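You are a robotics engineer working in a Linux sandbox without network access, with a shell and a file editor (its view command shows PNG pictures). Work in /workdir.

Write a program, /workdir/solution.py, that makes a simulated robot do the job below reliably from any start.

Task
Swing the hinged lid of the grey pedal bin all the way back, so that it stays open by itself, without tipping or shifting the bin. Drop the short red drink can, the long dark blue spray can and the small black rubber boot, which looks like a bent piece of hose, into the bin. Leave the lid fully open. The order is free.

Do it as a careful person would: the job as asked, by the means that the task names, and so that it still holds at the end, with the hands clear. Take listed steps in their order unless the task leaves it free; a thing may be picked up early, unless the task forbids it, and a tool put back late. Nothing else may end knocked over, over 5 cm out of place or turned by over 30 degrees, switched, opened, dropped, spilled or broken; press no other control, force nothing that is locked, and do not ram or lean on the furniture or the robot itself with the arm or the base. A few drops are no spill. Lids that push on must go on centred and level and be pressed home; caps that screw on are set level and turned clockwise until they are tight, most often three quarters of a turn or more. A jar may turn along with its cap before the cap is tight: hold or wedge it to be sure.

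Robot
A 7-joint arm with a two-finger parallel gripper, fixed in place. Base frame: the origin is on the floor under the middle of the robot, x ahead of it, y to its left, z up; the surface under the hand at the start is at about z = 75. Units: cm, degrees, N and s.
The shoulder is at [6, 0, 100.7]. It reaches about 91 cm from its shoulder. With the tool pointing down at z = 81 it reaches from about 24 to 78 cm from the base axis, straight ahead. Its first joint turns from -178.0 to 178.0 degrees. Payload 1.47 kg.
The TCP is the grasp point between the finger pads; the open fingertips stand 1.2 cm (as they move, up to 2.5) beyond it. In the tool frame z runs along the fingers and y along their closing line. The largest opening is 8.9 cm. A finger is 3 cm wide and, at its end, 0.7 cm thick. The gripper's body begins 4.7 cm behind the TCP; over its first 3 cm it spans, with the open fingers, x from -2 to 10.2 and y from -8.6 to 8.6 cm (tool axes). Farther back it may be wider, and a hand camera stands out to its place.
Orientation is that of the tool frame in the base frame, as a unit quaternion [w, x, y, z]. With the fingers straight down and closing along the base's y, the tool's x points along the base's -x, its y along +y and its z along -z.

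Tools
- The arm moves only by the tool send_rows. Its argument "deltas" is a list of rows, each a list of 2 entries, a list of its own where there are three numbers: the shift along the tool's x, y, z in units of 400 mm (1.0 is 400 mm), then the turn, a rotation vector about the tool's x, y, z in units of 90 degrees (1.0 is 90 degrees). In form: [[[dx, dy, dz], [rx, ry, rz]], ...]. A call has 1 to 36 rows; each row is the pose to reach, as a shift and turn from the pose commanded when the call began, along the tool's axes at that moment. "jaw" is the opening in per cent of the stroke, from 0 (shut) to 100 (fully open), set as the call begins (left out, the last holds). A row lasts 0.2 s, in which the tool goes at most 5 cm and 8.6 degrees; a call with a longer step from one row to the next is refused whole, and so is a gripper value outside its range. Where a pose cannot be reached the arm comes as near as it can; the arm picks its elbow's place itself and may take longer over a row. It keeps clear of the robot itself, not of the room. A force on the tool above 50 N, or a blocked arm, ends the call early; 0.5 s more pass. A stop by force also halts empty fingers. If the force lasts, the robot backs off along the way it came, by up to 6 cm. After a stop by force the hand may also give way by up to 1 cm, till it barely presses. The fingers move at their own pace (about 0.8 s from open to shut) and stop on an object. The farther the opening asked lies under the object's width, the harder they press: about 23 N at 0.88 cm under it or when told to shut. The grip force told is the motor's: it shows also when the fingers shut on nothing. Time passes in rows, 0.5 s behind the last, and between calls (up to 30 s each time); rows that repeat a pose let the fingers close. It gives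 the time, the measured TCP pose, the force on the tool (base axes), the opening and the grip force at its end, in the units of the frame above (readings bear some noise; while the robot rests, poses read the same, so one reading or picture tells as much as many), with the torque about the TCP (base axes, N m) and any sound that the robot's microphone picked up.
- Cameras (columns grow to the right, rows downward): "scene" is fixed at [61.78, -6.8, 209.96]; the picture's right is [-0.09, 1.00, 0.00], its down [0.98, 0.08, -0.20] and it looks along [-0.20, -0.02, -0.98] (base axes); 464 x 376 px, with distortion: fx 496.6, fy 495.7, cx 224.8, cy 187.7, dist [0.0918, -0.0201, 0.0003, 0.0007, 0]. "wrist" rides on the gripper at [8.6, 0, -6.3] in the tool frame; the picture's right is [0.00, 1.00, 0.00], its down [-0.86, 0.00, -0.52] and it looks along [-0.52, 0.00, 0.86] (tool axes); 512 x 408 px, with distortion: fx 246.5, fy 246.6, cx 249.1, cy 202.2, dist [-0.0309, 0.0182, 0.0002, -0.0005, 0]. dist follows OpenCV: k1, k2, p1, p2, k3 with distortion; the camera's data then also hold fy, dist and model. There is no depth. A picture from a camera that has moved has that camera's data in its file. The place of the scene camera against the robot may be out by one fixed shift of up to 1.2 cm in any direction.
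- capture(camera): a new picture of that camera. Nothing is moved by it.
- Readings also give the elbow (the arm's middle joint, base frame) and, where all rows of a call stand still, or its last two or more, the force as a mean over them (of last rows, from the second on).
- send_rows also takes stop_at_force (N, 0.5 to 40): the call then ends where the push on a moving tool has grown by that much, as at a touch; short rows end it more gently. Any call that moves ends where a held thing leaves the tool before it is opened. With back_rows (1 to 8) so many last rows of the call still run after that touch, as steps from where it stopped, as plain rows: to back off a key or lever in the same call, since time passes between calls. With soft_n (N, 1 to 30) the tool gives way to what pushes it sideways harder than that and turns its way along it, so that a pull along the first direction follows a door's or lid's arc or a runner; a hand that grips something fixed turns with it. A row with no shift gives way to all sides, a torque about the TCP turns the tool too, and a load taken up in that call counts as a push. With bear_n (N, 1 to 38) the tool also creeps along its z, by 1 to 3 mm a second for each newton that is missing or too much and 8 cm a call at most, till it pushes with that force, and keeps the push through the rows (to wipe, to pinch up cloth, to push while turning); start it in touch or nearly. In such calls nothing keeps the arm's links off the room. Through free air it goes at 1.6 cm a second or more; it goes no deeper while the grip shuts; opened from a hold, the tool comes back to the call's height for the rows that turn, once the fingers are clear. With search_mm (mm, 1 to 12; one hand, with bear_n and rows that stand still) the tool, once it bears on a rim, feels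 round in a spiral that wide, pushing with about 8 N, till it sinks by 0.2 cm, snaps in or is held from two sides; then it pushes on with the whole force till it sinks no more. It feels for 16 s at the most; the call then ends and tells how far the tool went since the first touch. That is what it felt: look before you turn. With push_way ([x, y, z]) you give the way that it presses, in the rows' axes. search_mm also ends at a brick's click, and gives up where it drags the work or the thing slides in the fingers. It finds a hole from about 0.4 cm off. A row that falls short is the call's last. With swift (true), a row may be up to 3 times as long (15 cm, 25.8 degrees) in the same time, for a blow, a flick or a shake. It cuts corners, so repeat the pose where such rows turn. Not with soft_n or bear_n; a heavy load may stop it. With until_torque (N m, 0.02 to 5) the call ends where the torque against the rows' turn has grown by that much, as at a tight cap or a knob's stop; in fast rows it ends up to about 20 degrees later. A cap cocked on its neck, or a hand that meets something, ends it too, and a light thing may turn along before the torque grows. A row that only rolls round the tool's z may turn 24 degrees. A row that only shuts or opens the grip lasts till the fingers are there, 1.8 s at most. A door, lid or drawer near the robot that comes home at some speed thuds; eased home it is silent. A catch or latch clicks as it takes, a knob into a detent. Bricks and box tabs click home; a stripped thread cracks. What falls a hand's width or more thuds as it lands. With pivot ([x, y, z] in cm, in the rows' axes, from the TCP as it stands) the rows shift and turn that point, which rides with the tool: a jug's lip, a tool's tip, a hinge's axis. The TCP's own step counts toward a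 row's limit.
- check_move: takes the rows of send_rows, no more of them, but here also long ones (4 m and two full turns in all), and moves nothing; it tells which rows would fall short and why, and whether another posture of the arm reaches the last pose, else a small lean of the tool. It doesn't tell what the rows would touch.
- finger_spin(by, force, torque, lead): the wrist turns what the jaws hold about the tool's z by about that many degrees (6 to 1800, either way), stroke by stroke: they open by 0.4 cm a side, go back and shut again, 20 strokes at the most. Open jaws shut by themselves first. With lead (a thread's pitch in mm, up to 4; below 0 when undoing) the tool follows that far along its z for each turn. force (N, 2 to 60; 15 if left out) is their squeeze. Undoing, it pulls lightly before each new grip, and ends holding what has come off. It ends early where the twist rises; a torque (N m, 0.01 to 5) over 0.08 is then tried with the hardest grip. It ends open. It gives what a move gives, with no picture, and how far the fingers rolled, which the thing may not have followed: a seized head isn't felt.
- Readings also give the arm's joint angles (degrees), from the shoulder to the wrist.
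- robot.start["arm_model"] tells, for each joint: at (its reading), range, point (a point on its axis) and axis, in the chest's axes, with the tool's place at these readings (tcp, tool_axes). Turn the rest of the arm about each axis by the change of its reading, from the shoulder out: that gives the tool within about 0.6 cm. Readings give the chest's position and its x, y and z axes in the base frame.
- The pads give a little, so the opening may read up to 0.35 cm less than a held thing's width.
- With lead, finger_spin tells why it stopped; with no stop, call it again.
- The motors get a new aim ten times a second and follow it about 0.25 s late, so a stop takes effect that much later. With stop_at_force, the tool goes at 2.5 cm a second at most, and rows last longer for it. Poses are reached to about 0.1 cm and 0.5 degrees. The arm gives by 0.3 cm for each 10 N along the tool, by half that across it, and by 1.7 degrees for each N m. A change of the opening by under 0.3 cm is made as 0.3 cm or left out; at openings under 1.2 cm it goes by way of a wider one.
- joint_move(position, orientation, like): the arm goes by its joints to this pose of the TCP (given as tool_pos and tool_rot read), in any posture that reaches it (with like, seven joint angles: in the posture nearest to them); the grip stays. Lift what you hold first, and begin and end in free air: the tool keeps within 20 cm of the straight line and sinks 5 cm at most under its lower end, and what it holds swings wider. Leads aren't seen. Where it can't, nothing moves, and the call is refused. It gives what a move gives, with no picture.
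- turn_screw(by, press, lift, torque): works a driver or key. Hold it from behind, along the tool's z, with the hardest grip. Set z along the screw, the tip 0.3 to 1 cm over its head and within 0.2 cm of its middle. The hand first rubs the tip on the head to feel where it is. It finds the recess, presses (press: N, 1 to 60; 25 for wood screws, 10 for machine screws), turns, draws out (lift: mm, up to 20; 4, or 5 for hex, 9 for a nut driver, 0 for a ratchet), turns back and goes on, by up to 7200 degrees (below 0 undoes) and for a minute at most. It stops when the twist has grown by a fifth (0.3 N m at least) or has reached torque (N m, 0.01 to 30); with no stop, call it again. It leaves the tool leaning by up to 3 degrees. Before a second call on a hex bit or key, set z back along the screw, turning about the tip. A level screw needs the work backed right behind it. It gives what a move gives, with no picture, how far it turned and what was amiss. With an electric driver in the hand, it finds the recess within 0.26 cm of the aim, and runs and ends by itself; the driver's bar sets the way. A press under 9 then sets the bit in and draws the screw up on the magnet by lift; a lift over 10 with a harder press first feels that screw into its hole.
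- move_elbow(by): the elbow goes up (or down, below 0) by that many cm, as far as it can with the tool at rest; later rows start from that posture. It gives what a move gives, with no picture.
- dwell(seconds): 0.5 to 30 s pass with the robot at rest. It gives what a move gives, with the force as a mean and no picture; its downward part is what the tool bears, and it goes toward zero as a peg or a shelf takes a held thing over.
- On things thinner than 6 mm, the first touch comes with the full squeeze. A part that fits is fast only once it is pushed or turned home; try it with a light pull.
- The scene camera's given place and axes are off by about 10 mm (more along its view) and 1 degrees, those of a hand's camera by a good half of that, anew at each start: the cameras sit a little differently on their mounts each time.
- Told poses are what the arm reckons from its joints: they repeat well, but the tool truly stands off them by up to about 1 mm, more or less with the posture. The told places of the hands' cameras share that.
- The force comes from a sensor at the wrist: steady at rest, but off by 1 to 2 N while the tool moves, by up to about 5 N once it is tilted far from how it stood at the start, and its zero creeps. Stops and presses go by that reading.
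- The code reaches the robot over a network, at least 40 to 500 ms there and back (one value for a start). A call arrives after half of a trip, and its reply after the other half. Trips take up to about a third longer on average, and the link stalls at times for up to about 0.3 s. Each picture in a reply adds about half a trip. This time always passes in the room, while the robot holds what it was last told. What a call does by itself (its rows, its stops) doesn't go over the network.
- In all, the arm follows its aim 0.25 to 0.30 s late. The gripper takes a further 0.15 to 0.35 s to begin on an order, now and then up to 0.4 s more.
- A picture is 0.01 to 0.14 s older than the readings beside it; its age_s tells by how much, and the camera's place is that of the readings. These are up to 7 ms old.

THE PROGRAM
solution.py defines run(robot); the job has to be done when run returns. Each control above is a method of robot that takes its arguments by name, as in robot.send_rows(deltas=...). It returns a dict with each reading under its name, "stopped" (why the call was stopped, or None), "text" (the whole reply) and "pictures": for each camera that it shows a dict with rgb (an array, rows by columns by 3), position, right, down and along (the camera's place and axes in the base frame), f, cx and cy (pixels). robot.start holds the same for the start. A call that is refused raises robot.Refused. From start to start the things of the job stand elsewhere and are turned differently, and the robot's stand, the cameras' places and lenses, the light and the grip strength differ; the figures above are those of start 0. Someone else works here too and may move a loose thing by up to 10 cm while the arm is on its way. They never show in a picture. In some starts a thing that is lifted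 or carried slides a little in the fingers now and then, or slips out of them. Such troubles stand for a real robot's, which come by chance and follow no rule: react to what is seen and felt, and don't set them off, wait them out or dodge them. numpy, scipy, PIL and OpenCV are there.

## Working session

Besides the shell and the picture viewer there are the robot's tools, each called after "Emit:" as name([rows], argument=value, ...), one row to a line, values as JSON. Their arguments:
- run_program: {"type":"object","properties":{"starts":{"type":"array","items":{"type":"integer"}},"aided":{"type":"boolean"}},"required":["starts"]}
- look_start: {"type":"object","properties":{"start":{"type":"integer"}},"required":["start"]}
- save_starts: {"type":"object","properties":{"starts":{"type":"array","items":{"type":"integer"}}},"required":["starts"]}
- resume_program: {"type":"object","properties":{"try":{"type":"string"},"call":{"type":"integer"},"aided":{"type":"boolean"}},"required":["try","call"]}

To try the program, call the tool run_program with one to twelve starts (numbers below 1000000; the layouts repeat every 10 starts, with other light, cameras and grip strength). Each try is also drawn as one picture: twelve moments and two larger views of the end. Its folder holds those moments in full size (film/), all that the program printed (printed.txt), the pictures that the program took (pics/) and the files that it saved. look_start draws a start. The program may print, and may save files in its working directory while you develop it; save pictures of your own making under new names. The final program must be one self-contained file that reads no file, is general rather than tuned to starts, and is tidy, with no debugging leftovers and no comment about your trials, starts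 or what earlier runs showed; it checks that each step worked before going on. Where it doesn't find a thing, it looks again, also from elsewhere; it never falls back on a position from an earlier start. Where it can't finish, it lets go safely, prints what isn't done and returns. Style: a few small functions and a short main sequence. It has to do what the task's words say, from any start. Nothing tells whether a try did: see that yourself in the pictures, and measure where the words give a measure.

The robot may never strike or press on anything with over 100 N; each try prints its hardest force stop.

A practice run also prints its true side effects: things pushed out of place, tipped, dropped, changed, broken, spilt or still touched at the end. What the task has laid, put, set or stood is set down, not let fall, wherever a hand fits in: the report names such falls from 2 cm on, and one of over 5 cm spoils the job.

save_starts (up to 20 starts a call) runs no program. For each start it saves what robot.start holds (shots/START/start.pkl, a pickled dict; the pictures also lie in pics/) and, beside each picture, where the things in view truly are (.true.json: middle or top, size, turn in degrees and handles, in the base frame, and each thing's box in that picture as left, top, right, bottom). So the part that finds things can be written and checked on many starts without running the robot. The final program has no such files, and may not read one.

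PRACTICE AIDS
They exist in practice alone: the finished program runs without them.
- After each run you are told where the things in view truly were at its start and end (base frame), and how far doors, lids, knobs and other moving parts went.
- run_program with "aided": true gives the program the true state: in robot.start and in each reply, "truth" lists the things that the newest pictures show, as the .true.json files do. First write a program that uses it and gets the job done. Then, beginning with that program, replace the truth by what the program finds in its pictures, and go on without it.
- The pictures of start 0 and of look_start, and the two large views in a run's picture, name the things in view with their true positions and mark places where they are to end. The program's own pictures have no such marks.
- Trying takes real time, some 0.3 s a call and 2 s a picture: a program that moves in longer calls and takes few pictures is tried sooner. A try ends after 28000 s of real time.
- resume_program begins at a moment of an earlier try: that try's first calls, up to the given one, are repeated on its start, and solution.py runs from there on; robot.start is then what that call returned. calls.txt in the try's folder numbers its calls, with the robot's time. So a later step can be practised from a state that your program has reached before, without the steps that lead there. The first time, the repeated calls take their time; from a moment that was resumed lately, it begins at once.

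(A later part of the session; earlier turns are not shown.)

```bash
cd /workdir; cat dev/p4_job.py; cat dev/debug.py; cat dev/e_drop.py; cat dev/e_upright.py
```

```text
# ---------------------------------------------------------------- moving

EMPTY = 1.0


class Arm:
    """The robot's controls and latest readings. A move that is refused or stopped raises Trouble."""

    def __init__(self, robot):
        self.robot, self.path = robot, None
        self.note(robot.start)
        self.offset, self.grey = 0, 0
        self.first_views = [View(robot.start['pictures']['wrist'], self.tool)]

    def note(self, reply):
        self.tool = shift(*reply['tool_pos'])
        self.tool[:3, :3] = Rotation.from_quat(np.roll(reply['tool_rot'], -1)).as_matrix()
        self.posture, self.force = np.array(reply['joint angles']), np.array(reply['force'])
        self.gap, self.thud = reply['finger_gap'], 'thud' in reply['text']

    def call(self, control, **arguments):
        try:
            reply = getattr(self.robot, control)(**arguments)
        except self.robot.Refused as refusal:
            raise Trouble(f'refused: {refusal}') from None
        self.note(reply)
        if reply['stopped']:
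            raise Trouble(reply['stopped'])

    def follow(self, poses, **options):
        """Take the tool through these poses in straight lines."""
        rows = [np.zeros((2, 3))]
        for pose in inv(self.tool) @ poses:
            row = np.array([pose[:3, 3], twist(pose)])
            count = int(max(norm(row - rows[-1], axis=1) / (3, 7))) + 1
            rows.extend(np.linspace(rows[-1], row, count + 1)[1:])
        self.call('send_rows', deltas=(np.array(rows[1:]) / [[40], [90]]).tolist(), **options)
        if norm((self.tool - poses[-1])[:3, 3]) > 1:
            raise Trouble('the hand fell short')

    def retrace(self):
        """Go back to the start of the path that the tool is on."""
        if self.path is not None:
            nearest = norm((self.path - self.tool)[:, :3, 3], axis=1).argmin()
            self.follow(self.path[max(nearest - 1, 0)::-1])
            self.path = None

    def jaw(self, percent):
        self.follow([self.tool] * 7, jaw=percent)

    def holds(self):
        self.jaw(0)
        return self.gap > EMPTY

    def travel(self, room, goal):
        """Go to a posture by a free way, in moves that are short enough to stay on it."""
        corners = route(room, self.posture, goal)
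        for start, end in zip(corners, corners[1:]):
            for posture in np.linspace(start, end, int(np.abs(end - start).max() / 45) + 2)[1:]:
                tool = links(posture)[7]
                self.call('joint_move', position=tool[:3, 3].tolist(), like=posture.tolist(),
                          orientation=np.roll(Rotation.from_matrix(tool[:3, :3]).as_quat(), 1).tolist())
                if room.held and self.gap < EMPTY:
                    raise Trouble('it slipped out of the fingers')

    def go(self, room, pose):
        self.travel(room, plan(room, self.posture, pose[None, None], least=1.5)[1])

    def close_in(self, room, offer, look=None, least=0):
        """Go to the start of the best path on offer, correcting it after each look, and return that path."""
        for _ in range(6):
            path, posture = plan(room, self.posture, *offer(room), least)
            if np.abs(posture - self.posture).max() < 6:
                self.path = path
                return path
            self.travel(room, posture)
            if look:
                look(self, room)
        raise Trouble('it does not keep still')

    def look(self):
        """A picture from the hand with the open fingers blanked out. The first ones also calibrate the camera."""
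        picture = self.robot.capture(camera='wrist')['pictures']['wrist']
        if len(self.first_views) < 3:
            self.first_views.append(View(picture, self.tool))
            self.offset = camera_offset(self.first_views)
        view = View(picture, self.tool, self.offset, self.grey)
        for side in (-1, 1):
            view.hide(apply(self.tool, FINGER_BOX * [1, side, 1]))
        return view


# ---------------------------------------------------------------- the lid

def outlook(direction, pitch):
    """A high pose near the robot from which the hand's camera overlooks the table."""
    return SHOULDER @ turn(Z, direction) @ shift(36, 0, 126) @ aim(pitch)


def facing(x, y):
    return stand(x, y, bearing(stand(x, y)))


def find_bin(arm, room):
    """Find the shut bin and which way it faces; its lid also gives the camera's white balance."""
    middle = spot_lid(View(arm.robot.capture(camera='scene')['pictures']['scene'], arm.tool))
    directions = [0, -35, 35, -70, 70]
    if middle is not None:
        room.bin = facing(*middle)
        directions.insert(0, bearing(room.bin))
    for direction in directions:
        arm.go(room, outlook(direction, 36))
        view = arm.look()
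        middle = spot_lid(view)
        if middle is not None:
            room.bin, clarity = fit_bin(view, PEDAL_EDGES, facing(*middle), (0.6, 0.6, 90))
            if clarity > 0.4:
                arm.grey = arm.grey + grey_of(view, *middle)
                return
    raise Trouble('the bin was not found')


def swings(room):
    """Paths on which a shut fingertip goes in under the lid's tab and raises it upright, and their penalties."""
    angles = np.r_[-5, -5, -5, np.arange(-4, 89, 4), 90]
    reach = TAB + np.r_[4.8, 2.4, np.zeros(len(angles) - 2)]
    corners = room.bin @ shift(*HINGE) @ turn(Y, angles) @ shift(-reach) @ turn(Y, -angles)
    yaw, pitch = grid((0, -13, 13, -26, 26), (10, 18, 26)).reshape(-1, 2).T
    hands = turn(Z, yaw) @ aim(pitch) @ shift(-1.4, -0.6 * np.sign(yaw), -2.5)
    return corners @ hands[:, None], np.abs(yaw) / 10 + pitch / 5


def look_at_band(arm, room):
    room.bin, clarity = fit_bin(arm.look(), BAND_EDGES, room.bin, (2.1, 2.1, 0))
    if clarity < 0.35:
        raise Trouble('the bin is not where it was seen')


def ease_back(arm, room):
    """Nudge the upright lid on, and tell whether its stop was felt."""
    onward, free = room.bin[:3, 0], arm.force
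    for _ in range(40):
        arm.follow([shift(*0.08 * onward) @ arm.tool])
        if (free - arm.force) @ onward > 1.2:
            return True
    return False


def lid_stands_open(arm, room):
    """See from above whether the lid stays up by itself; note where the bin's mouth is and how its floor looks."""
    room.lid = WIDE_OPEN
    for back, pitch in ((10, 34), (14, 22)):
        arm.go(room, room.bin @ shift(-back, 0, 59) @ aim(pitch))
        view = arm.look()
        pose, clarity = fit_bin(view, MOUTH_EDGES, room.bin, (11, 11, 0))
        if clarity > 0.55:
            floor = view.read(ndimage.gaussian_filter(view.light, 2), apply(pose, BIN_FLOOR))
            room.bin, room.inside = pose, floor - np.median(floor)
            return True
    room.lid = 0
    return False


def open_lid(arm, room):
    """Lift the lid by its tab, swing it upright and ease it onto its stop."""
    room.target = 'lid'
    find_bin(arm, room)
    path = arm.close_in(room, swings, look_at_band, least=-np.inf)
    arm.jaw(0)
    arm.follow(path[:3], stop_at_force=3)
    arm.follow(path[3:], stop_at_force=5)
    room.lid, arm.path = WIDE_OPEN, None
    if not ease_back(arm, room):
        print("The lid's stop was not felt, so it may not be all the way back.")
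    arm.follow([arm.tool @ shift(z=-7)])
    arm.jaw(100)


# ---------------------------------------------------------------- the things

ROLLS, DIPS = (0, -12, 12, -25, 25, -38, 38), (0, 12, 24, 35, 46)


def viewpoints(room):
    """Poses that between them show the table and the foot of the bin all round."""
    afar = [outlook(bearing(room.bin) + side + RANDOM.uniform(-8, 8), 48) for side in (45, 75, 15, -30)]
    return afar + [facing(*room.bin[:2, 3]) @ shift(x, y, 32) @ aim(60) for y in (29, -29) for x in (-10, 8)]


def look_at_table(arm, room):
    """A picture from the hand with the bin blanked out; what it shows of the basin is noted."""
    view = arm.look()
    for part in room.bin_parts():
        view.hide(part, margin=5)
    red = view.read(view.red, BASIN_LEVEL)
    room.red = np.where(np.isnan(red), room.red, red > 0.3)
    return view


def survey(arm, room, poses):
    """Tell whether the thing in turn shows where it was last seen, or else from one of these poses."""
    last = room.finds.pop(room.target, None)
    for pose in ([outlook(bearing(last.pose), 48)] if last else []) + poses:
        with suppress(Trouble):
            arm.go(room, pose)
        view = look_at_table(arm, room)
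        room.finds.update({name: find for name in room.left if (find := locate(view, name))})
        if room.target in room.finds:
            return True
    return False


def look_at_target(arm, room):
    find = locate(look_at_table(arm, room), room.target, room.finds[room.target])
    if not find:
        raise Trouble('no longer where it was seen')
    room.finds[room.target] = find


def grips(room):
    """Paths on which the open fingers come down astride the thing in turn, and their penalties.

    Grips that are askew, leaning or shallow rank lower, as do those that have failed.
    """
    thing, pose, _ = room.finds[room.target]
    site, flip, skew, roll, dip = grid(range(len(thing.sites)), (0, 180), thing.skews, ROLLS, DIPS).reshape(-1, 5).T
    x, y, yaw = np.array(thing.sites)[site].T
    poses = pose @ shift(x, y) @ turn(Z, yaw + flip + skew) @ turn(X, roll) @ aim(90 - dip)
    short = np.maximum((TABLE + 0.35 - apply(poses, FINGERTIPS)[..., 2].min(1)) / -poses[:, 2, 2], 0.5)
    paths = poses[:, None] @ shift(z=-short[:, None] - [13, 9.5, 6, 3, 0])
    depth = (2.5 - short) * np.cos(np.radians(dip)) + 1.5 * np.sin(np.radians(dip))
    penalties = 10 * (site > 0) + np.abs(skew) / 6 + np.abs(roll) / 3 + dip / 8 + 40 * (depth < 0.7)
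    for failed in room.tried:
        penalties += 8 * (norm((paths[:, -1] - failed) * [1, 1, 1, 0.2], axis=(1, 2)) < 0.5)
    along, across, _ = np.abs(apply(inv(poses), beads(thing, pose))).T
    sound = (depth > 0) & np.all((along > 2.7) | (across < 2.9), axis=0)
    return paths[sound], penalties[sound]


def pick_up(arm, room):
    """Close in on the next thing, look once more from just above it, then grip it and lift it."""
    room.target = room.left[0]
    if not survey(arm, room, viewpoints(room)):
        raise Trouble('not found on the table')
    path = arm.close_in(room, grips, look_at_target)
    thing, pose, _ = room.finds[room.target]
    room.tried.append(path[-1])
    arm.follow(path[:3], stop_at_force=4)
    look_at_target(arm, room)
    change = (room.finds[room.target].pose - pose)[:2, 3]
    if norm(change) > 2:
        raise Trouble('it has moved')
    arm.path = shift(*change) @ path
    arm.follow(arm.path[2:], stop_at_force=4)
    arm.jaw(0)
    if abs(arm.gap - 2 * thing.radius) > 1.2:
        arm.jaw(100)
        raise Trouble('the grip missed')
    room.held = Held(thing, inv(room.tried.pop()) @ pose, arm.path)
    arm.retrace()


def drops(room):
    """Paths that lower the held thing into the middle of the bin's mouth, and their penalties."""
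    thing, held, _ = room.held
    yaw, pitch, depth = grid((0, -20, 20, -40, 40), (0, 15, 30, 45, 60), (1, 4, 7)).reshape(-1, 3).T
    poses = turn(Z, yaw) @ aim(pitch)
    spine = apply(poses @ held, thing.spine)
    low, high = spine.min(1), spine.max(1)
    x, y, _ = -(low + high).T / 2
    ends = room.bin @ shift(x, y, RIM - depth + thing.radius - low[:, 2]) @ poses
    paths = shift(z=np.outer(depth + 6, [1, 0.7, 0.35, 0])) @ ends[:, None]
    return paths, np.maximum(norm((high - low)[:, :2], axis=1) - 6, 0) ** 2 / 5 + np.abs(pitch - 45) / 15 - depth


def let_go(arm, room):
    """Open the hand and withdraw it; tell whether something was heard to land."""
    arm.jaw(100)
    room.held, landed = None, arm.thud
    arm.retrace()
    return landed


def fell_in(arm, room):
    """Tell whether something new shows on the bin's floor."""
    before = room.inside
    return lid_stands_open(arm, room) and np.mean(np.abs(room.inside - before) > 0.25) > 0.04


def drop_in(arm, room):
    """Carry the held thing over the bin, lower it into the mouth and let go; then make sure where it went."""
    try:
        arm.follow(arm.close_in(room, drops, least=1), stop_at_force=4)
    except Trouble:
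        if arm.holds():
            raise
    landed = let_go(arm, room)
    if survey(arm, room, [] if landed else viewpoints(room)):
        raise Trouble('it is back on the table')
    if not (landed or fell_in(arm, room)):
        raise Trouble('it was lost on the way')
    room.left.remove(room.target)


def free_hand(arm, room):
    """Go back the way the hand came and open it; a thing that is still held is set down where it lay."""
    with suppress(Trouble):
        arm.retrace()
    arm.path = None
    if room.held and arm.holds():
        path = arm.close_in(room, lambda room: (room.held.path[None], 0), least=-np.inf)
        with suppress(Trouble):
            arm.follow(path, stop_at_force=3)
    let_go(arm, room)


def run(robot):
    """Do one step a round; after a setback, go on with another thing and come back to this one."""
    arm, room = Arm(robot), Room()
    for _ in range(ROUNDS):
        try:
            free_hand(arm, room)
            if room.bin is None or not lid_stands_open(arm, room):
                open_lid(arm, room)
            elif room.left:
                pick_up(arm, room)
                drop_in(arm, room)
            else:
                return
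        except Trouble as trouble:
            print(f'Trouble with the {room.target}: {trouble}.')
            room.left.rotate(-1)
    with suppress(Trouble):
        free_hand(arm, room)
    print('Not done:', ', '.join(['lid'] * (not room.lid) + list(room.left)) or 'the last look at the lid')


# ---------------------------------------------------------------- DEBUG (development only)
import pickle, time, sys
np.set_printoptions(precision=2, suppress=True, linewidth=200)
_S = {'n': 0, 'truth': {}}
import builtins
def print(*a):
    with open('log.txt', 'a') as f: builtins.print(*a, file=f)
    if str(a[0]).startswith(('Trouble', 'Not done', 'The lid')): builtins.print(str(' '.join(map(str, a)))[:110])
_KNOWN = ('clock','tool_pos','tool_rot','force','ft_torque','finger_gap','grasp_force','joint angles','elbow','chest position','chest axes','mean force',"joints allow a turn about the tool's z of")
class _Spy:
    def __init__(s, robot): s._r = robot; s.start = robot.start; s.Refused = robot.Refused
    def __getattr__(s, name):
        def f(**kw):
            try: r = getattr(s._r, name)(**kw)
            except s.Refused as e:
                print('   REFUSED', name, kw, e); raise
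            tr = r.get('truth'); tr = tr if isinstance(tr, list) else []
            for t in tr: _S['truth'][t['name']] = t
            if name == 'capture':
                _S['n'] += 1; arm = _S['arm']; fr = sys._getframe(2).f_code.co_name
                pickle.dump({'pic': r['pictures'][kw['camera']], 'truth': tr, 'tool': arm.tool, 'offset': arm.offset, 'grey': arm.grey, 'gap': arm.gap,
                             'bin': _S['room'].bin, 'held': _S['room'].held and _S['room'].held.pose}, open(f"snap_{_S['n']:02d}_{kw['camera']}_{fr}.pkl", 'wb'))
                print(f"   cap {_S['n']} {kw['camera']} {fr}", [(t['name'][:5], t.get('centre', t.get('top')), t.get('now', t.get('yaw')), t.get('tilt')) for t in tr])
            else:
                extra = [l for l in r['text'].split('\n') if l.split(':')[0] not in _KNOWN and l.strip()]
                q = np.array(r['joint angles'])
                dev = f" dq={np.abs(q - kw['like']).max():.1f}" if 'like' in kw else ''
                if not (name == 'dwell' or (name == 'send_rows' and len(kw['deltas']) == 1)) or extra:
                    print(f"   {name[:5]} t={r['clock']:.1f} p={np.array(r['tool_pos']).round(1)} q={q.round().astype(int)}{dev} F={r['force']} T={r['ft_torque']} gap={r['finger_gap']} stop={r['stopped']}", extra or '')
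                elif name == 'dwell': print('   dwell', r['tool_pos'], r['force'])
            return r
        return f
def _wrap(name, show):
    f = globals()[name]
    def g(*a, **k):
        t0 = time.process_time(); r = f(*a, **k); print(f' {name} {time.process_time() - t0:.1f}s', show(r, *a)); return r
    globals()[name] = g
def _p(P): return np.r_[P[:3, 3], np.degrees(np.arctan2(P[1, 0], P[0, 0]))].round(2)
_wrap('locate', lambda r, v, t, *a: (t, r and (_p(r.pose), round(float(r.match), 2), 'shape', r.thing.colour, len(r.thing.spine))))
_wrap('fit_bin', lambda r, *a: (_p(r[0]), round(float(r[1]), 2)))
_wrap('spot_lid', lambda r, *a: r)
_wrap('camera_offset', lambda r, *a: r)
_wrap('plan', lambda r, room, *a: (r[0][-1][:3, 3], 'z', r[0][-1][:3, 2], 'x', r[0][-1][:3, 0], r[1].round()))
_wrap('route', lambda r, room, *a: (len(r), 'gap', room.gaps(np.concatenate([np.linspace(a, b, 20) for a, b in zip(r, r[1:])])).min().round(1)))
_lso = lid_stands_open
def lid_stands_open(arm, room):
    b = room.inside; r = _lso(arm, room)
    if b is not None: print(' inside', np.nanmedian(room.inside - b).round(2), np.mean(np.abs(room.inside - b) > 0.25).round(3), np.isnan(room.inside).sum(), list(room.left))
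    return r
_wrap('fell_in', lambda r, *a: r)
_run, _ai, _ri = run, Arm.__init__, Room.__init__
def _a(s, robot): _ai(s, robot); _S.setdefault('arm', s)
def _r(s): _ri(s); _S['room'] = s
Arm.__init__, Room.__init__ = _a, _r
def run(robot):
    _run(_Spy(robot))

_D = {'left': None}
_travel = Arm.travel
def travel(self, room, goal):
    if _D['left'] is None:
        _D['rng'] = np.random.default_rng(int(abs(self.robot.start['pictures']['wrist']['f']) * 1000) % 100000)
        _D['left'] = {'drink can': 2, 'boot': 2, 'spray can': 1}
    if room.held and _D['left'][room.target] and links(goal)[7][2, 3] > 105:
        _D['left'][room.target] -= 1
        corners = route(room, self.posture, goal)
        Q = np.concatenate([np.linspace(a, b, 30, endpoint=False) for a, b in zip(corners, corners[1:])])
        T = links(Q)[:, 7]; ok = np.flatnonzero((T[:, 2, 3] > 98) & (norm((T - room.bin)[:, :2, 3], axis=1) > 11))
        k = min(_D['rng'].choice(ok), len(Q) - 9)
        for i in [i for i in (30, 60) if i < k] + [k]:
            self.call('joint_move', position=T[i][:3, 3].tolist(), like=Q[i].tolist(), orientation=np.roll(Rotation.from_matrix(T[i][:3, :3]).as_quat(), 1).tolist())
        far = k + max(1, min(np.searchsorted(norm((T[k:] - T[k])[:, :3, 3], axis=1), 8), len(Q) - k - 1))
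        with suppress(Trouble): self.follow([T[far]], jaw=100)
        self.jaw(100)
        print(' FORCED', room.target, apply(inv(room.bin), T[k:k + 1, :3, 3])[0].round())
        raise Trouble('forced')
    _travel(self, room, goal)
Arm.travel = travel
_print = print
def print(*a):
    if str(a[0]).endswith('back on the table.'):
        with open('log.txt', 'a') as f: builtins.print(*a, file=f)
    elif not (str(a[0]).startswith('Trouble') and a[0] in _D.setdefault('said', [])): _print(*a); _D.setdefault('said', []).append(a[0]) if str(a[0]).startswith('Trouble') else 0
    else:
        with open('log.txt', 'a') as f: builtins.print(*a, file=f)

def stand_can(arm, room, rng):
    global DIPS
    DIPS, keep = (46,), SHAPES[0].skews[:]
    SHAPES[0].skews[:] = [0]
    for _ in range(3):
        room.left = deque(['drink can', 'boot', 'spray can'])
        with suppress(Trouble):
            free_hand(arm, room); pick_up(arm, room); break
    DIPS, SHAPES[0].skews[:] = (0, 12, 24, 35, 46), keep
    if not room.held: raise Trouble('no pick')
    paths = []
    while len(paths) < 40:
        p = room.bin @ shift(rng.uniform(-15, 15), rng.uniform(20, 55))
        if min(norm(beads(f.thing, f.pose)[:, :2] - p[:2, 3], axis=1).min() for n, f in room.finds.items() if n != 'drink can') < 8: continue
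        paths.append(shift(z=[12, 8, 4, 0]) @ stand(*p[:2, 3], rng.uniform(0, 360), 4.4) @ aim(120))
    fixed = np.array(paths), rng.uniform(0, 5, len(paths))
    path = arm.close_in(room, lambda room: fixed, least=0)
    with suppress(Trouble): arm.follow(path, stop_at_force=3)
    let_go(arm, room)

def main(robot):
    arm, room = Arm(robot), Room()
    find_bin(arm, room); arm.look()
    rng = np.random.default_rng(int(abs(robot.start['pictures']['wrist']['f']) * 1000) % 1000)
    stand_can(arm, room, rng)
    open('first.txt', 'w').write(str(_S['n'] + 1))
    for pose in viewpoints(room)[:6]:
        with suppress(Trouble): arm.go(room, pose)
        look_at_table(arm, room)
    t = _S['truth']['drink can']
    room.finds['drink can'] = Find(ON_END, stand(*t['centre'][:2], 0, 3.25), 1)
    for k in range(4):
        paths, pen = grips(room); pick = rng.choice(len(paths), 30)
        with suppress(Trouble):
            path = arm.close_in(room, lambda room: (paths[pick], pen[pick] * (k < 2))); look_at_table(arm, room)
            arm.follow(path[:3], stop_at_force=4); look_at_table(arm, room); arm.retrace()
    arm.go(room, outlook(bearing(room.bin) - 60, 80))
    builtins.print(t['centre'], t.get('tilt'))

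def run(robot):
    try: main(_Spy(robot))
    except Trouble as t: builtins.print(t)
```

```bash
cd /workdir; ls runs | tail -15; ls runs/036_start5 | grep -v snap; grep -n "FORCED\|Trouble\|Not done" runs/036_start5/log.txt; cat runs/036_start5/printed.txt | tail -20; cat tmp/t_up4.py; cat tmp/t_all.py
```

```text
035_start25
035_start27
035_start28
035_start29
035_start36
036_start0
036_start1
036_start2
036_start3
036_start4
036_start5
036_start6
036_start7
036_start8
036_start9
calls.txt
film
film.png
log.txt
pics
printed.txt
solution.py
58: FORCED drink can [ 1. 31. 30.]
68:Trouble with the drink can: it is back on the table.
102: FORCED boot [ 6. 35. 37.]
113:Trouble with the boot: it is back on the table.
173: FORCED spray can [ 0. 22. 57.]
259:Trouble with the spray can: it was lost on the way.
294: FORCED drink can [ 2. 13. 49.]
410: FORCED boot [ 8. 25. 23.]
421:Trouble with the boot: it is back on the table.
486:Trouble with the spray can: not found on the table.
534:Trouble with the boot: it is back on the table.
595:Trouble with the spray can: not found on the table.
718:Trouble with the spray can: not found on the table.
779:Trouble with the spray can: not found on the table.
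839:Trouble with the spray can: not found on the table.
894:Trouble with the spray can: not found on the table.
952:Trouble with the spray can: not found on the table.
1008:Trouble with the spray can: not found on the table.
1066:Trouble with the spray can: not found on the table.
1121:Trouble with the spray can: not found on the table.
1174:Trouble with the spray can: not found on the table.
1227:Trouble with the spray can: not found on the table.
1229:Not done: spray can
Trouble with the spray can: it was lost on the way.
Trouble with the spray can: not found on the table.
Not done: spray can
import sys,time
__name__='x'; exec(open('tmp/t_up.py').read())
out={}
for d,n,v,c,tilt,S,k in upright(sorted(glob.glob('runs/034_*')+glob.glob('runs/035_*'))):
    vis=np.isfinite(v.read(v.light,c+arc(3.8,3.3))).mean()
    f=locate(v,'drink can',Find(ON_END,stand(c[0]+0.4,c[1]-0.3),1) if k>=6 else None)
    out.setdefault(d,[]).append(('-' if f is None else f.thing.colour[0]+'%.1f'%norm(f.pose[:2,3]-c[:2]))+('' if vis==1 else '(%.1f)'%vis))
for d,r in out.items(): print(d,' '.join(r))
import sys,glob,pickle
exec(open('tmp/clean.py').read())
NAMES={'drink can':'drink can','boot':'bent boot','spray can':'spray can'}
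class Fake:
    def look(s):
        S=s.S; v=View(S['pic'],S['tool'],S['offset'],S['grey'])
        for side in (-1,1): v.hide(apply(S['tool'],FINGER_BOX*[1,side,1]))
        return v
n=tp=0; miss=[]; false=[]; first=[]
for d in sys.argv[2:]:
    room=Room(); room.lid=WIDE_OPEN; a=Fake()
    for f in sorted(glob.glob(d+'/snap*look_at_table*'),key=lambda f:int(f.split('snap_')[1].split('_')[0]))[:int(sys.argv[1])]:
        a.S=S=pickle.load(open(f,'rb')); room.bin=S['bin']; v=look_at_table(a,room); n+=1
        for name,tn in NAMES.items():
            t=[t for t in S['truth'] if t['name']==tn and norm(np.subtract(t['centre'][:2],room.bin[:2,3]))>12]
            low=v.eye[2]<106
            if low and not t: continue
            fd=locate(v,name,Find(None,stand(*t[0]['centre'][:2]),1) if low else None); tag=(f[5:].split('_wrist')[0].replace('/snap','').replace('start',''),name[:5])
            if fd and (not t or norm(fd.pose[:2,3]-t[0]['centre'][:2])>6): false.append((*tag,fd.pose[:2,3].round().tolist(),round(float(fd.match),2)))
            elif fd: tp+=1
            elif t and np.isfinite(v.read(v.light,np.array(t[0]['centre'])+arc(6,0,count=12))).all(): miss.append(tag)
print(n,'snaps',tp,'true finds; false',len(false),false[:14]); print('missed though in full sight',len(miss),miss[:12])
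```

```bash
cd /workdir; sed -n 160,200p runs/036_start5/log.txt | cut -c1-260; echo ...; sed -n 515,540p runs/036_start5/log.txt | cut -c1-260;  echo ...; sed -n 596,660p runs/036_start5/log.txt | cut -c1-200 | grep -v "route\|plan"
```

```text
 plan 0.8s (array([77.08, 21.53, 79.72]), 'z', array([ 0.37,  0.52, -0.77]), 'x', array([-0.67,  0.73,  0.16]), array([ -12.,   32.,   23.,   99.,   37.,   29., -154.]))
   send_ t=243.3 p=[74.8 18.4 84.4] q=[  -6   42   21   92   36   24 -152] F=[0.1, 0.1, -0.2] T=[-0.01, -0.01, 0.0] gap=8.88 stop=None 
   cap 20 wrist look_at_table [('pedal', [74.8, -20.0, 122.4], 94.0, None), ('drink', [44.0, 11.2, 78.2], 61.0, 87), ('bent ', [65.9, 2.2, 76.4], 57.0, 169), ('spray', [75.2, 26.9, 77.8], -55.0, 176), ('switc', [93.6, 40.5, 75.7], 137.0, 0), ('switc', [97.8, 3
 locate 0.5s ('spray can', (array([ 75.15,  27.1 ,  77.8 , -55.  ]), 0.92, 'shape', 'blue', 2))
   send_ t=247.7 p=[77.1 21.7 79.8] q=[  -1   53   20   82   33   22 -150] F=[0.0, 0.1, -0.1] T=[-0.02, -0.02, 0.0] gap=8.88 stop=None 
   send_ t=250.5 p=[77.1 21.7 79.8] q=[  -1   53   20   82   33   22 -150] F=[0.2, 0.7, -0.3] T=[-0.05, -0.02, -0.04] gap=5.6 stop=None 
   send_ t=252.5 p=[72.2 15.  89.7] q=[ -11   32   22  100   38   28 -154] F=[0.3, 0.3, -1.1] T=[-0.04, -0.01, 0.0] gap=5.6 stop=None 
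 plan 0.4s (array([ 55.46, -18.2 , 116.6 ]), 'z', array([ 0.91, -0.33, -0.26]), 'x', array([ 0.24, -0.09,  0.97]), array([-19., -25.,   3., 138.,  20.,  -9., -18.]))
 route 2.9s (4, 'gap', np.float64(1.1))
   joint t=258.2 p=[ 60.8  12.7 128.1] q=[-15 -18  22 110  38  33 -84] dq=1.4 F=[0.2, 0.7, -1.0] T=[-0.07, -0.02, -0.06] gap=5.56 stop=None 
   joint t=259.8 p=[ 60.2   2.1 131.9] q=[ -8 -23  10 121  23  10 -58] dq=1.1 F=[0.4, 1.0, -1.5] T=[-0.06, -0.09, -0.14] gap=5.56 stop=None 
   send_ t=261.3 p=[ 59.3  -5.9 129.6] q=[-14 -24  10 127  27   2 -47] F=[0.1, 1.0, -0.7] T=[-0.05, -0.12, -0.13] gap=8.84 stop=None ['heard: thud, thud']
   send_ t=263.5 p=[ 59.3  -5.8 129.6] q=[-15 -24  10 127  27   2 -47] F=[0.0, 1.0, -0.8] T=[-0.04, -0.13, -0.13] gap=8.84 stop=None 
 FORCED spray can [ 0. 22. 57.]
   send_ t=266.9 p=[ 59.3  -5.8 129.6] q=[-15 -24  10 127  27   2 -47] F=[0.0, 0.9, -0.6] T=[-0.04, -0.11, -0.13] gap=0.0 stop=None 
   send_ t=270.1 p=[ 59.3  -5.8 129.6] q=[-15 -24  10 127  27   2 -47] F=[0.0, 1.0, -0.7] T=[-0.04, -0.12, -0.13] gap=8.88 stop=None 
 plan 0.0s (array([ 39.52,  13.14, 126.  ]), 'z', array([ 0.62,  0.24, -0.74]), 'x', array([0.69, 0.27, 0.67]), array([ 21., -47.,   0., 125.,  -0.,  60.,   0.]))
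 route 1.9s (4, 'gap', np.float64(5.7))
   joint t=273.6 p=[ 56.9   0.  130.4] q=[ 12 -28 -12 119  25  28 -33] dq=0.4 F=[0.2, 1.1, -0.5] T=[-0.04, -0.07, -0.12] gap=8.88 stop=None 
   joint t=275.2 p=[ 49.7   7.2 128.9] q=[ 24 -38 -13 122   3  42 -13] dq=0.7 F=[0.0, 0.7, -0.4] T=[-0.05, -0.06, -0.08] gap=8.88 stop=None 
   joint t=276.7 p=[ 39.5  13.2 126. ] q=[ 20 -47   1 125   1  60   0] dq=1.3 F=[0.0, 0.6, -0.3] T=[-0.06, -0.04, -0.06] gap=8.88 stop=None 
   cap 21 wrist look_at_table [('pedal', [74.8, -20.0, 122.4], 94.0, None), ('drink', [44.0, 11.2, 78.2], 61.0, 87), ('bent ', [65.9, 2.2, 76.4], 57.0, 169), ('spray', [104.4, -12.1, 77.8], 31.0, 9)]
 locate 0.1s ('spray can', None)
 locate 0.4s ('drink can', (array([44.06, 11.88, 78.25, 60.  ]), 0.93, 'shape', 'red', 2))
 locate 0.5s ('boot', (array([  67.04,    1.68,   76.5 , -111.67]), 0.87, 'shape', 'black', 5))
 plan 0.0s (array([ 40.44,  10.48, 126.  ]), 'z', array([ 0.64,  0.19, -0.74]), 'x', array([0.71, 0.22, 0.67]), array([ 17., -47.,  -0., 125.,  -0.,  60.,   0.]))
 route 0.0s (2, 'gap', np.float64(5.2))
   joint t=279.3 p=[ 40.4  10.5 126. ] q=[ 18 -47   0 125   0  60   0] dq=0.8 F=[0.4, 0.5, -0.6] T=[-0.04, -0.02, -0.04] gap=8.88 stop=None 
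   cap 22 wrist look_at_table [('pedal', [74.8, -20.0, 122.4], 94.0, None), ('drink', [44.0, 11.2, 78.2], 61.0, 87), ('bent ', [65.9, 2.2, 76.4], 57.0, 169), ('spray', [104.4, -12.1, 77.8], 31.0, 9)]
 locate 0.1s ('spray can', None)
 locate 0.4s ('drink can', (array([44.13, 11.86, 78.25, 58.33]), 0.93, 'shape', 'red', 2))
 locate 0.4s ('boot', (array([  67.15,    1.95,   76.5 , -111.67]), 0.86, 'shape', 'black', 5))
 plan 0.0s (array([ 24.83,  30.68, 126.  ]), 'z', array([ 0.35,  0.57, -0.74]), 'x', array([0.39, 0.63, 0.67]), array([ 58., -47.,  -0., 125.,  -0.,  60.,   0.]))
 route 0.0s (2, 'gap', np.float64(5.3))
   joint t=282.6 p=[ 24.8  30.7 126. ] q=[ 57 -47   1 125   1  60  -1] dq=1.5 F=[0.4, 0.2, -0.4] T=[0.0, 0.02, 0.02] gap=8.88 stop=None 
   cap 23 wrist look_at_table [('pedal', [74.8, -20.0, 122.4], 94.0, None), ('drink', [44.0, 11.2, 78.2], 61.0, 87), ('bent ', [65.9, 2.2, 76.4], 57.0, 169), ('spray', [104.4, -12.1, 77.8], 31.0, 9)]
 locate 0.1s ('spray can', None)
 locate 0.4s ('drink can', None)
 locate 0.2s ('boot', None)
 plan 0.0s (array([ 42.  ,   0.19, 126.  ]), 'z', array([ 0.67,  0.  , -0.74]), 'x', array([0.74, 0.  , 0.67]), array([  0., -47.,   0., 125.,   0.,  60.,   0.]))
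 route 0.0s (2, 'gap', np.float64(4.2))
...
 plan 1.3s (array([74.34,  3.91, 77.85]), 'z', array([ 0., -0., -1.]), 'x', array([ 0.88, -0.47,  0.  ]), array([ 24.,  57., -45.,  52.,  37.,  83.,  18.]))
   send_ t=554.6 p=[74.3  3.8 83.9] q=[ 25  60 -43  59  38  74  16] F=[-0.1, 0.4, 0.3] T=[-0.07, -0.03, 0.0] gap=8.88 stop=None 
   cap 64 wrist look_at_table [('pedal', [74.8, -20.0, 122.4], 94.0, None), ('drink', [60.8, -26.4, 80.7], -25.0, 90), ('bent ', [74.2, 4.4, 77.7], -31.0, 106), ('spray', [104.4, -12.1, 77.8], 31.0, 9), ('pedal', [60.0, -20.0, 92.2], -90.0, 0), ('wire ', [87.0
 locate 0.5s ('boot', (array([ 75.28,   3.44,  76.5 , 156.67]), 0.65, 'shape', 'black', 4))
   send_ t=559.2 p=[75.3  3.5 77.8] q=[ 22  66 -40  56  39  70  16] F=[-0.1, 0.2, -0.1] T=[-0.02, -0.04, 0.01] gap=8.88 stop=None 
   send_ t=562.5 p=[75.3  3.4 77.9] q=[ 22  66 -40  56  39  69  16] F=[-0.4, 0.3, 0.8] T=[-0.08, -0.05, 0.0] gap=2.28 stop=None 
   send_ t=564.6 p=[75.2  3.5 90.8] q=[ 20  58 -41  47  34  83  19] F=[-0.6, 0.6, -0.1] T=[-0.09, -0.1, -0.01] gap=2.24 stop=None 
 plan 0.5s (array([ 59.89, -19.91, 108.54]), 'z', array([ 0.47, -0.17, -0.87]), 'x', array([ 0.81, -0.29,  0.5 ]), array([-20.,  -3.,  -0.,  96.,   0.,  57.,  -1.]))
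 route 3.3s (4, 'gap', np.float64(4.7))
   joint t=570.2 p=[ 69.2  11.1 108.2] q=[ 23  28 -27  66  28  80  13] dq=2.3 F=[-0.1, 1.2, 0.8] T=[-0.16, -0.01, -0.04] gap=0.0 stop=the held thing left the tool; the commanded pose is now the measured one ['heard: thud', 'stopped: the held thing left the too
   send_ t=572.5 p=[ 69.2  11.1 108.1] q=[ 23  28 -27  66  28  80  13] F=[-0.4, 0.3, 0.0] T=[-0.05, -0.06, -0.02] gap=0.0 stop=None 
   send_ t=575.7 p=[ 69.2  11.1 108.1] q=[ 23  28 -27  66  28  80  13] F=[-0.1, 0.4, -0.1] T=[-0.05, -0.04, -0.01] gap=8.88 stop=None 
 plan 0.0s (array([ 41.96,   1.79, 126.  ]), 'z', array([ 0.67,  0.03, -0.74]), 'x', array([0.74, 0.04, 0.67]), array([  3., -47.,   0., 125.,   0.,  60.,   0.]))
 route 0.0s (2, 'gap', np.float64(4.2))
   joint t=577.5 p=[ 56.8   3.7 121.4] q=[ 17 -10 -17  96  13  70   7] dq=4.3 F=[-0.3, 0.6, -0.1] T=[-0.08, -0.05, -0.04] gap=8.88 stop=None 
   joint t=579.2 p=[ 41.9   1.7 126. ] q=[  3 -48   0 125   0  60   0] dq=0.2 F=[-0.1, 0.9, -0.2] T=[-0.08, -0.04, -0.08] gap=8.88 stop=None 
   cap 65 wrist look_at_table [('pedal', [74.8, -20.0, 122.4], 94.0, None), ('drink', [60.8, -26.4, 80.7], -25.0, 90), ('bent ', [76.8, 13.8, 76.4], 142.0, 169), ('spray', [104.4, -12.1, 77.8], 31.0, 9)]
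 locate 0.5s ('boot', (array([ 76.77,  15.49,  76.5 , -21.67]), 0.88, 'shape', 'black', 5))
 locate 0.1s ('spray can', None)
Trouble with the boot: it is back on the table.
   send_ t=582.5 p=[ 42.    1.7 126. ] q=[  3 -47   0 125   0  60   0] F=[-0.2, 0.5, -0.6] T=[-0.04, -0.1, -0.05] gap=8.88 stop=None 
 plan 0.0s (array([ 49.83, -19.91, 134.  ]), 'z', array([ 0.83,  0.  , -0.56]), 'x', array([0.56, 0.  , 0.83]), array([ 11., -31., -30., 106.,   6.,  48., -25.]))
 route 0.0s (2, 'gap', np.float64(4.2))
   joint t=584.9 p=[ 49.8 -19.8 134. ] q=[ 10 -30 -29 106   6  49 -26] dq=1.0 F=[-0.2, 1.1, -0.6] T=[-0.09, -0.11, -0.13] gap=8.88 stop=None 
   cap 66 wrist lid_stands_open [('pedal', [74.8, -20.0, 122.4], 94.0, None), ('drink', [60.8, -26.4, 80.7], -25.0, 90), ('waste', [60.0, -20.0, 77.4], -90.0, None), ('bent ', [76.8, 13.8, 76.4], 142.0, 169), ('spray', [104.4, -12.1, 77.8], 31.0, 9)]
 fit_bin 0.1s (array([ 59.86, -19.92,  75.  ,   0.12]), 0.89)
...
   send_ t=621.7 p=[ 57.3 -49.9 107. ] q=[-46  29  -3  72  18  54 -35] F=[-0.2, 0.9, -0.3] T=[-0.1, -0.07, -0.04] gap=8.88 stop=None 
   joint t=624.0 p=[ 57.2 -34.4 123.5] q=[-40   2   1  88  21  53 -36] dq=8.6 F=[-0.4, 1.3, -0.6] T=[-0.14, -0.11, -0.11] gap=8.88 stop=None 
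   joint t=626.4 p=[ 49.9 -19.9 134. ] q=[-16 -25 -13 105  25  52 -37] dq=0.9 F=[0.1, 1.1, -0.9] T=[-0.07, -0.12, -0.12] gap=8.88 stop=None 
   cap 75 wrist lid_stands_open [('pedal', [74.8, -20.0, 122.4], 94.0, None), ('drink', [60.8, -26.4, 80.7], -25.0, 90), ('waste', [60.0, -20.0, 77.4], -90.0, None), ('bent ', [76.8, 13.8, 76.4], 142.
 fit_bin 0.1s (array([ 59.8 , -19.89,  75.  ,   0.12]), 0.89)
 inside -0.0 0.0 0 ['boot', 'spray can']
   joint t=628.8 p=[ 41.2   7.7 125.9] q=[ 12 -48   0 126   0  60   0] dq=0.4 F=[-0.1, 0.6, -0.5] T=[-0.04, -0.08, -0.05] gap=8.88 stop=None 
   cap 76 wrist look_at_table [('pedal', [74.8, -20.0, 122.4], 94.0, None), ('drink', [60.8, -26.4, 80.7], -25.0, 90), ('bent ', [76.8, 13.8, 76.4], 142.0, 169), ('spray', [104.4, -12.1, 77.8], 31.0, 
 locate 0.4s ('boot', (array([ 76.41,  15.56,  76.5 , -20.  ]), 0.87, 'shape', 'black', 5))
 locate 0.1s ('spray can', None)
   joint t=632.9 p=[ 54.8  10.4 122.1] q=[ 10 -16   0 103   4  63   8] dq=0.4 F=[0.1, 0.4, -0.2] T=[-0.03, -0.02, -0.01] gap=8.88 stop=None 
   joint t=634.5 p=[ 67.8  12.2 110.1] q=[ 9 16  0 80  7 66 16] dq=0.6 F=[0.2, 1.0, -0.2] T=[-0.13, -0.01, -0.02] gap=8.88 stop=None 
   joint t=636.1 p=[75.3 12.7 90.9] q=[ 7 48  0 58 11 69 24] dq=0.9 F=[-0.4, 0.0, -0.5] T=[0.02, -0.1, 0.01] gap=8.88 stop=None 
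   cap 77 wrist look_at_table [('pedal', [74.8, -20.0, 122.4], 94.0, None), ('drink', [60.8, -26.4, 80.7], -25.0, 90), ('bent ', [76.8, 13.8, 76.4], 142.0, 169), ('spray', [104.4, -12.1, 77.8], 31.0, 
 locate 0.3s ('boot', (array([ 77.75,  15.38,  76.5 , -28.33]), 0.86, 'shape', 'black', 5))
   joint t=639.3 p=[72.4 18.3 90.1] q=[ 37  37 -23  86  -6  43  52] dq=1.0 F=[0.1, 0.4, -0.2] T=[-0.05, -0.01, -0.01] gap=8.88 stop=None 
   cap 78 wrist look_at_table [('pedal', [74.8, -20.0, 122.4], 94.0, None), ('drink', [60.8, -26.4, 80.7], -25.0, 90), ('bent ', [76.8, 13.8, 76.4], 142.0, 169), ('spray', [104.4, -12.1, 77.8], 31.0, 
 locate 0.3s ('boot', (array([ 77.55,  15.44,  76.5 , -26.67]), 0.88, 'shape', 'black', 5))
   joint t=642.0 p=[69.7 19.4 88.9] q=[ 50  34 -33 101 -19  29  67] dq=0.1 F=[-0.3, 1.7, -0.7] T=[-0.19, -0.13, -0.06] gap=8.88 stop=None 
   cap 79 wrist look_at_table [('pedal', [74.8, -20.0, 122.4], 94.0, None), ('drink', [60.8, -26.4, 80.7], -25.0, 90), ('bent ', [76.8, 13.8, 76.4], 142.0, 169), ('spray', [104.4, -12.1, 77.8], 31.0, 
 locate 0.3s ('boot', (array([ 77.46,  15.43,  76.5 , -28.33]), 0.85, 'shape', 'black', 5))
   joint t=644.8 p=[72.6 17.5 89.2] q=[ 36  38 -21  85  -8  43  44] dq=0.3 F=[-0.2, 0.6, 0.0] T=[-0.06, -0.04, -0.01] gap=8.88 stop=None 
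   joint t=646.3 p=[74.4 16.  90.9] q=[ 21  42 -11  71   3  56  21] dq=1.6 F=[-0.3, 0.5, -0.3] T=[-0.06, -0.08, -0.01] gap=8.88 stop=None 
   cap 80 wrist look_at_table [('pedal', [74.8, -20.0, 122.4], 94.0, None), ('drink', [60.8, -26.4, 80.7], -25.0, 90), ('bent ', [76.8, 13.8, 76.4], 142.0, 169), ('spray', [104.4, -12.1, 77.8], 31.0, 
 locate 0.4s ('boot', (array([ 77.45,  15.48,  76.5 , -23.33]), 0.86, 'shape', 'black', 5))
   joint t=649.1 p=[74.6 16.7 90.8] q=[ 24  45 -14  65   3  61  37] dq=0.2 F=[-0.2, 0.5, 0.1] T=[-0.05, -0.05, -0.02] gap=8.88 stop=None 
   cap 81 wrist look_at_table [('pedal', [74.8, -20.0, 122.4], 94.0, None), ('drink', [60.8, -26.4, 80.7], -25.0, 90), ('bent ', [76.8, 13.8, 76.4], 142.0, 169), ('spray', [104.4, -12.1, 77.8], 31.0, 
 locate 0.4s ('boot', (array([ 77.7 ,  15.4 ,  76.5 , -26.67]), 0.87, 'shape', 'black', 5))
   send_ t=655.2 p=[76.3 16.  83.9] q=[ 23  53 -14  62   4  56  41] F=[-0.6, 0.3, -0.3] T=[-0.03, -0.1, 0.0] gap=8.88 stop=None 
   cap 82 wrist look_at_table [('pedal', [74.8, -20.0, 122.4], 94.0, None), ('drink', [60.8, -26.4, 80.7], -25.0, 90), ('bent ', [76.8, 13.8, 76.4], 142.0, 169), ('spray', [104.4, -12.1, 77.8], 31.0, 
 locate 0.5s ('boot', (array([ 77.63,  15.46,  76.5 , -26.67]), 0.85, 'shape', 'black', 5))
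   send_ t=659.6 p=[77.3 15.6 78.2] q=[ 22  60 -13  61   4  51  40] F=[-0.7, 0.6, -0.3] T=[-0.07, -0.12, 0.0] gap=8.88 stop=None 
   send_ t=662.6 p=[77.4 15.6 78.4] q=[ 22  60 -13  60   4  52  40] F=[0.8, 0.4, 2.6] T=[-0.02, -0.07, 0.0] gap=2.64 stop=None 
   send_ t=664.8 p=[74.9 16.9 90.5] q=[ 24  47 -14  62   3  63  41] F=[-0.2, 0.6, -1.1] T=[-0.08, -0.05, -0.01] gap=2.64 stop=None 
   joint t=670.1 p=[ 63.6   9.2 112.6] q=[ 26   6 -22  90  14  66  30] dq=2.4 F=[0.0, 0.7, -1.0] T=[-0.05, -0.02, 0.0] gap=2.56 stop=None 
   joint t=671.6 p=[ 59.5  -1.2 122.5] q=[ 15  -9 -21  96  16  64   6] dq=1.1 F=[0.1, 0.8, -1.0] T=[-0.07, -0.04, -0.04] gap=2.56 stop=None 
   joint t=674.1 p=[ 58.7 -18.3 120.8] q=[ 10 -15 -30 110  12  41 -28] dq=0.3 F=[0.1, 1.1, -1.4] T=[-0.09, -0.1, -0.1] gap=2.56 stop=None 
   send_ t=680.2 p=[ 58.5 -18.4 110.8] q=[ 12 -14 -32 125  19  26 -36] F=[-0.2, 0.9, -1.0] T=[-0.08, -0.09, -0.08] gap=2.56 stop=None 
   send_ t=683.3 p=[ 58.6 -18.5 110.9] q=[ 13 -14 -33 125  19  26 -36] F=[-0.1, 1.0, -0.3] T=[-0.09, -0.07, -0.09] gap=8.88 stop=None ['heard: thud']
   send_ t=685.3 p=[ 58.7 -18.4 120.9] q=[  9 -14 -29 110  12  41 -28] F=[0.1, 1.4, -0.6] T=[-0.11, -0.07, -0.12] gap=8.88 stop=None 
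   joint t=687.1 p=[ 41.1   7.6 126. ] q=[ 12 -48   0 125   0  60   0] dq=0.6 F=[0.0, 0.7, -0.5] T=[-0.06, -0.07, -0.06] gap=8.88 stop=None 
   cap 83 wrist look_at_table [('pedal', [74.8, -20.0, 122.4], 94.0, None), ('drink', [60.8, -26.4, 80.7], -56.0, 90), ('bent ', [59.1, -11.2, 79.1], -161.0, 7), ('spray', [104.4, -12.1, 77.8], 31.0, 
 locate 0.1s ('boot', None)
 locate 0.1s ('spray can', None)
   send_ t=690.0 p=[ 41.2   7.6 126. ] q=[ 12 -48   0 125   0  60   0] F=[0.0, 0.7, -0.6] T=[-0.05, -0.07, -0.06] gap=8.88 stop=None 
```

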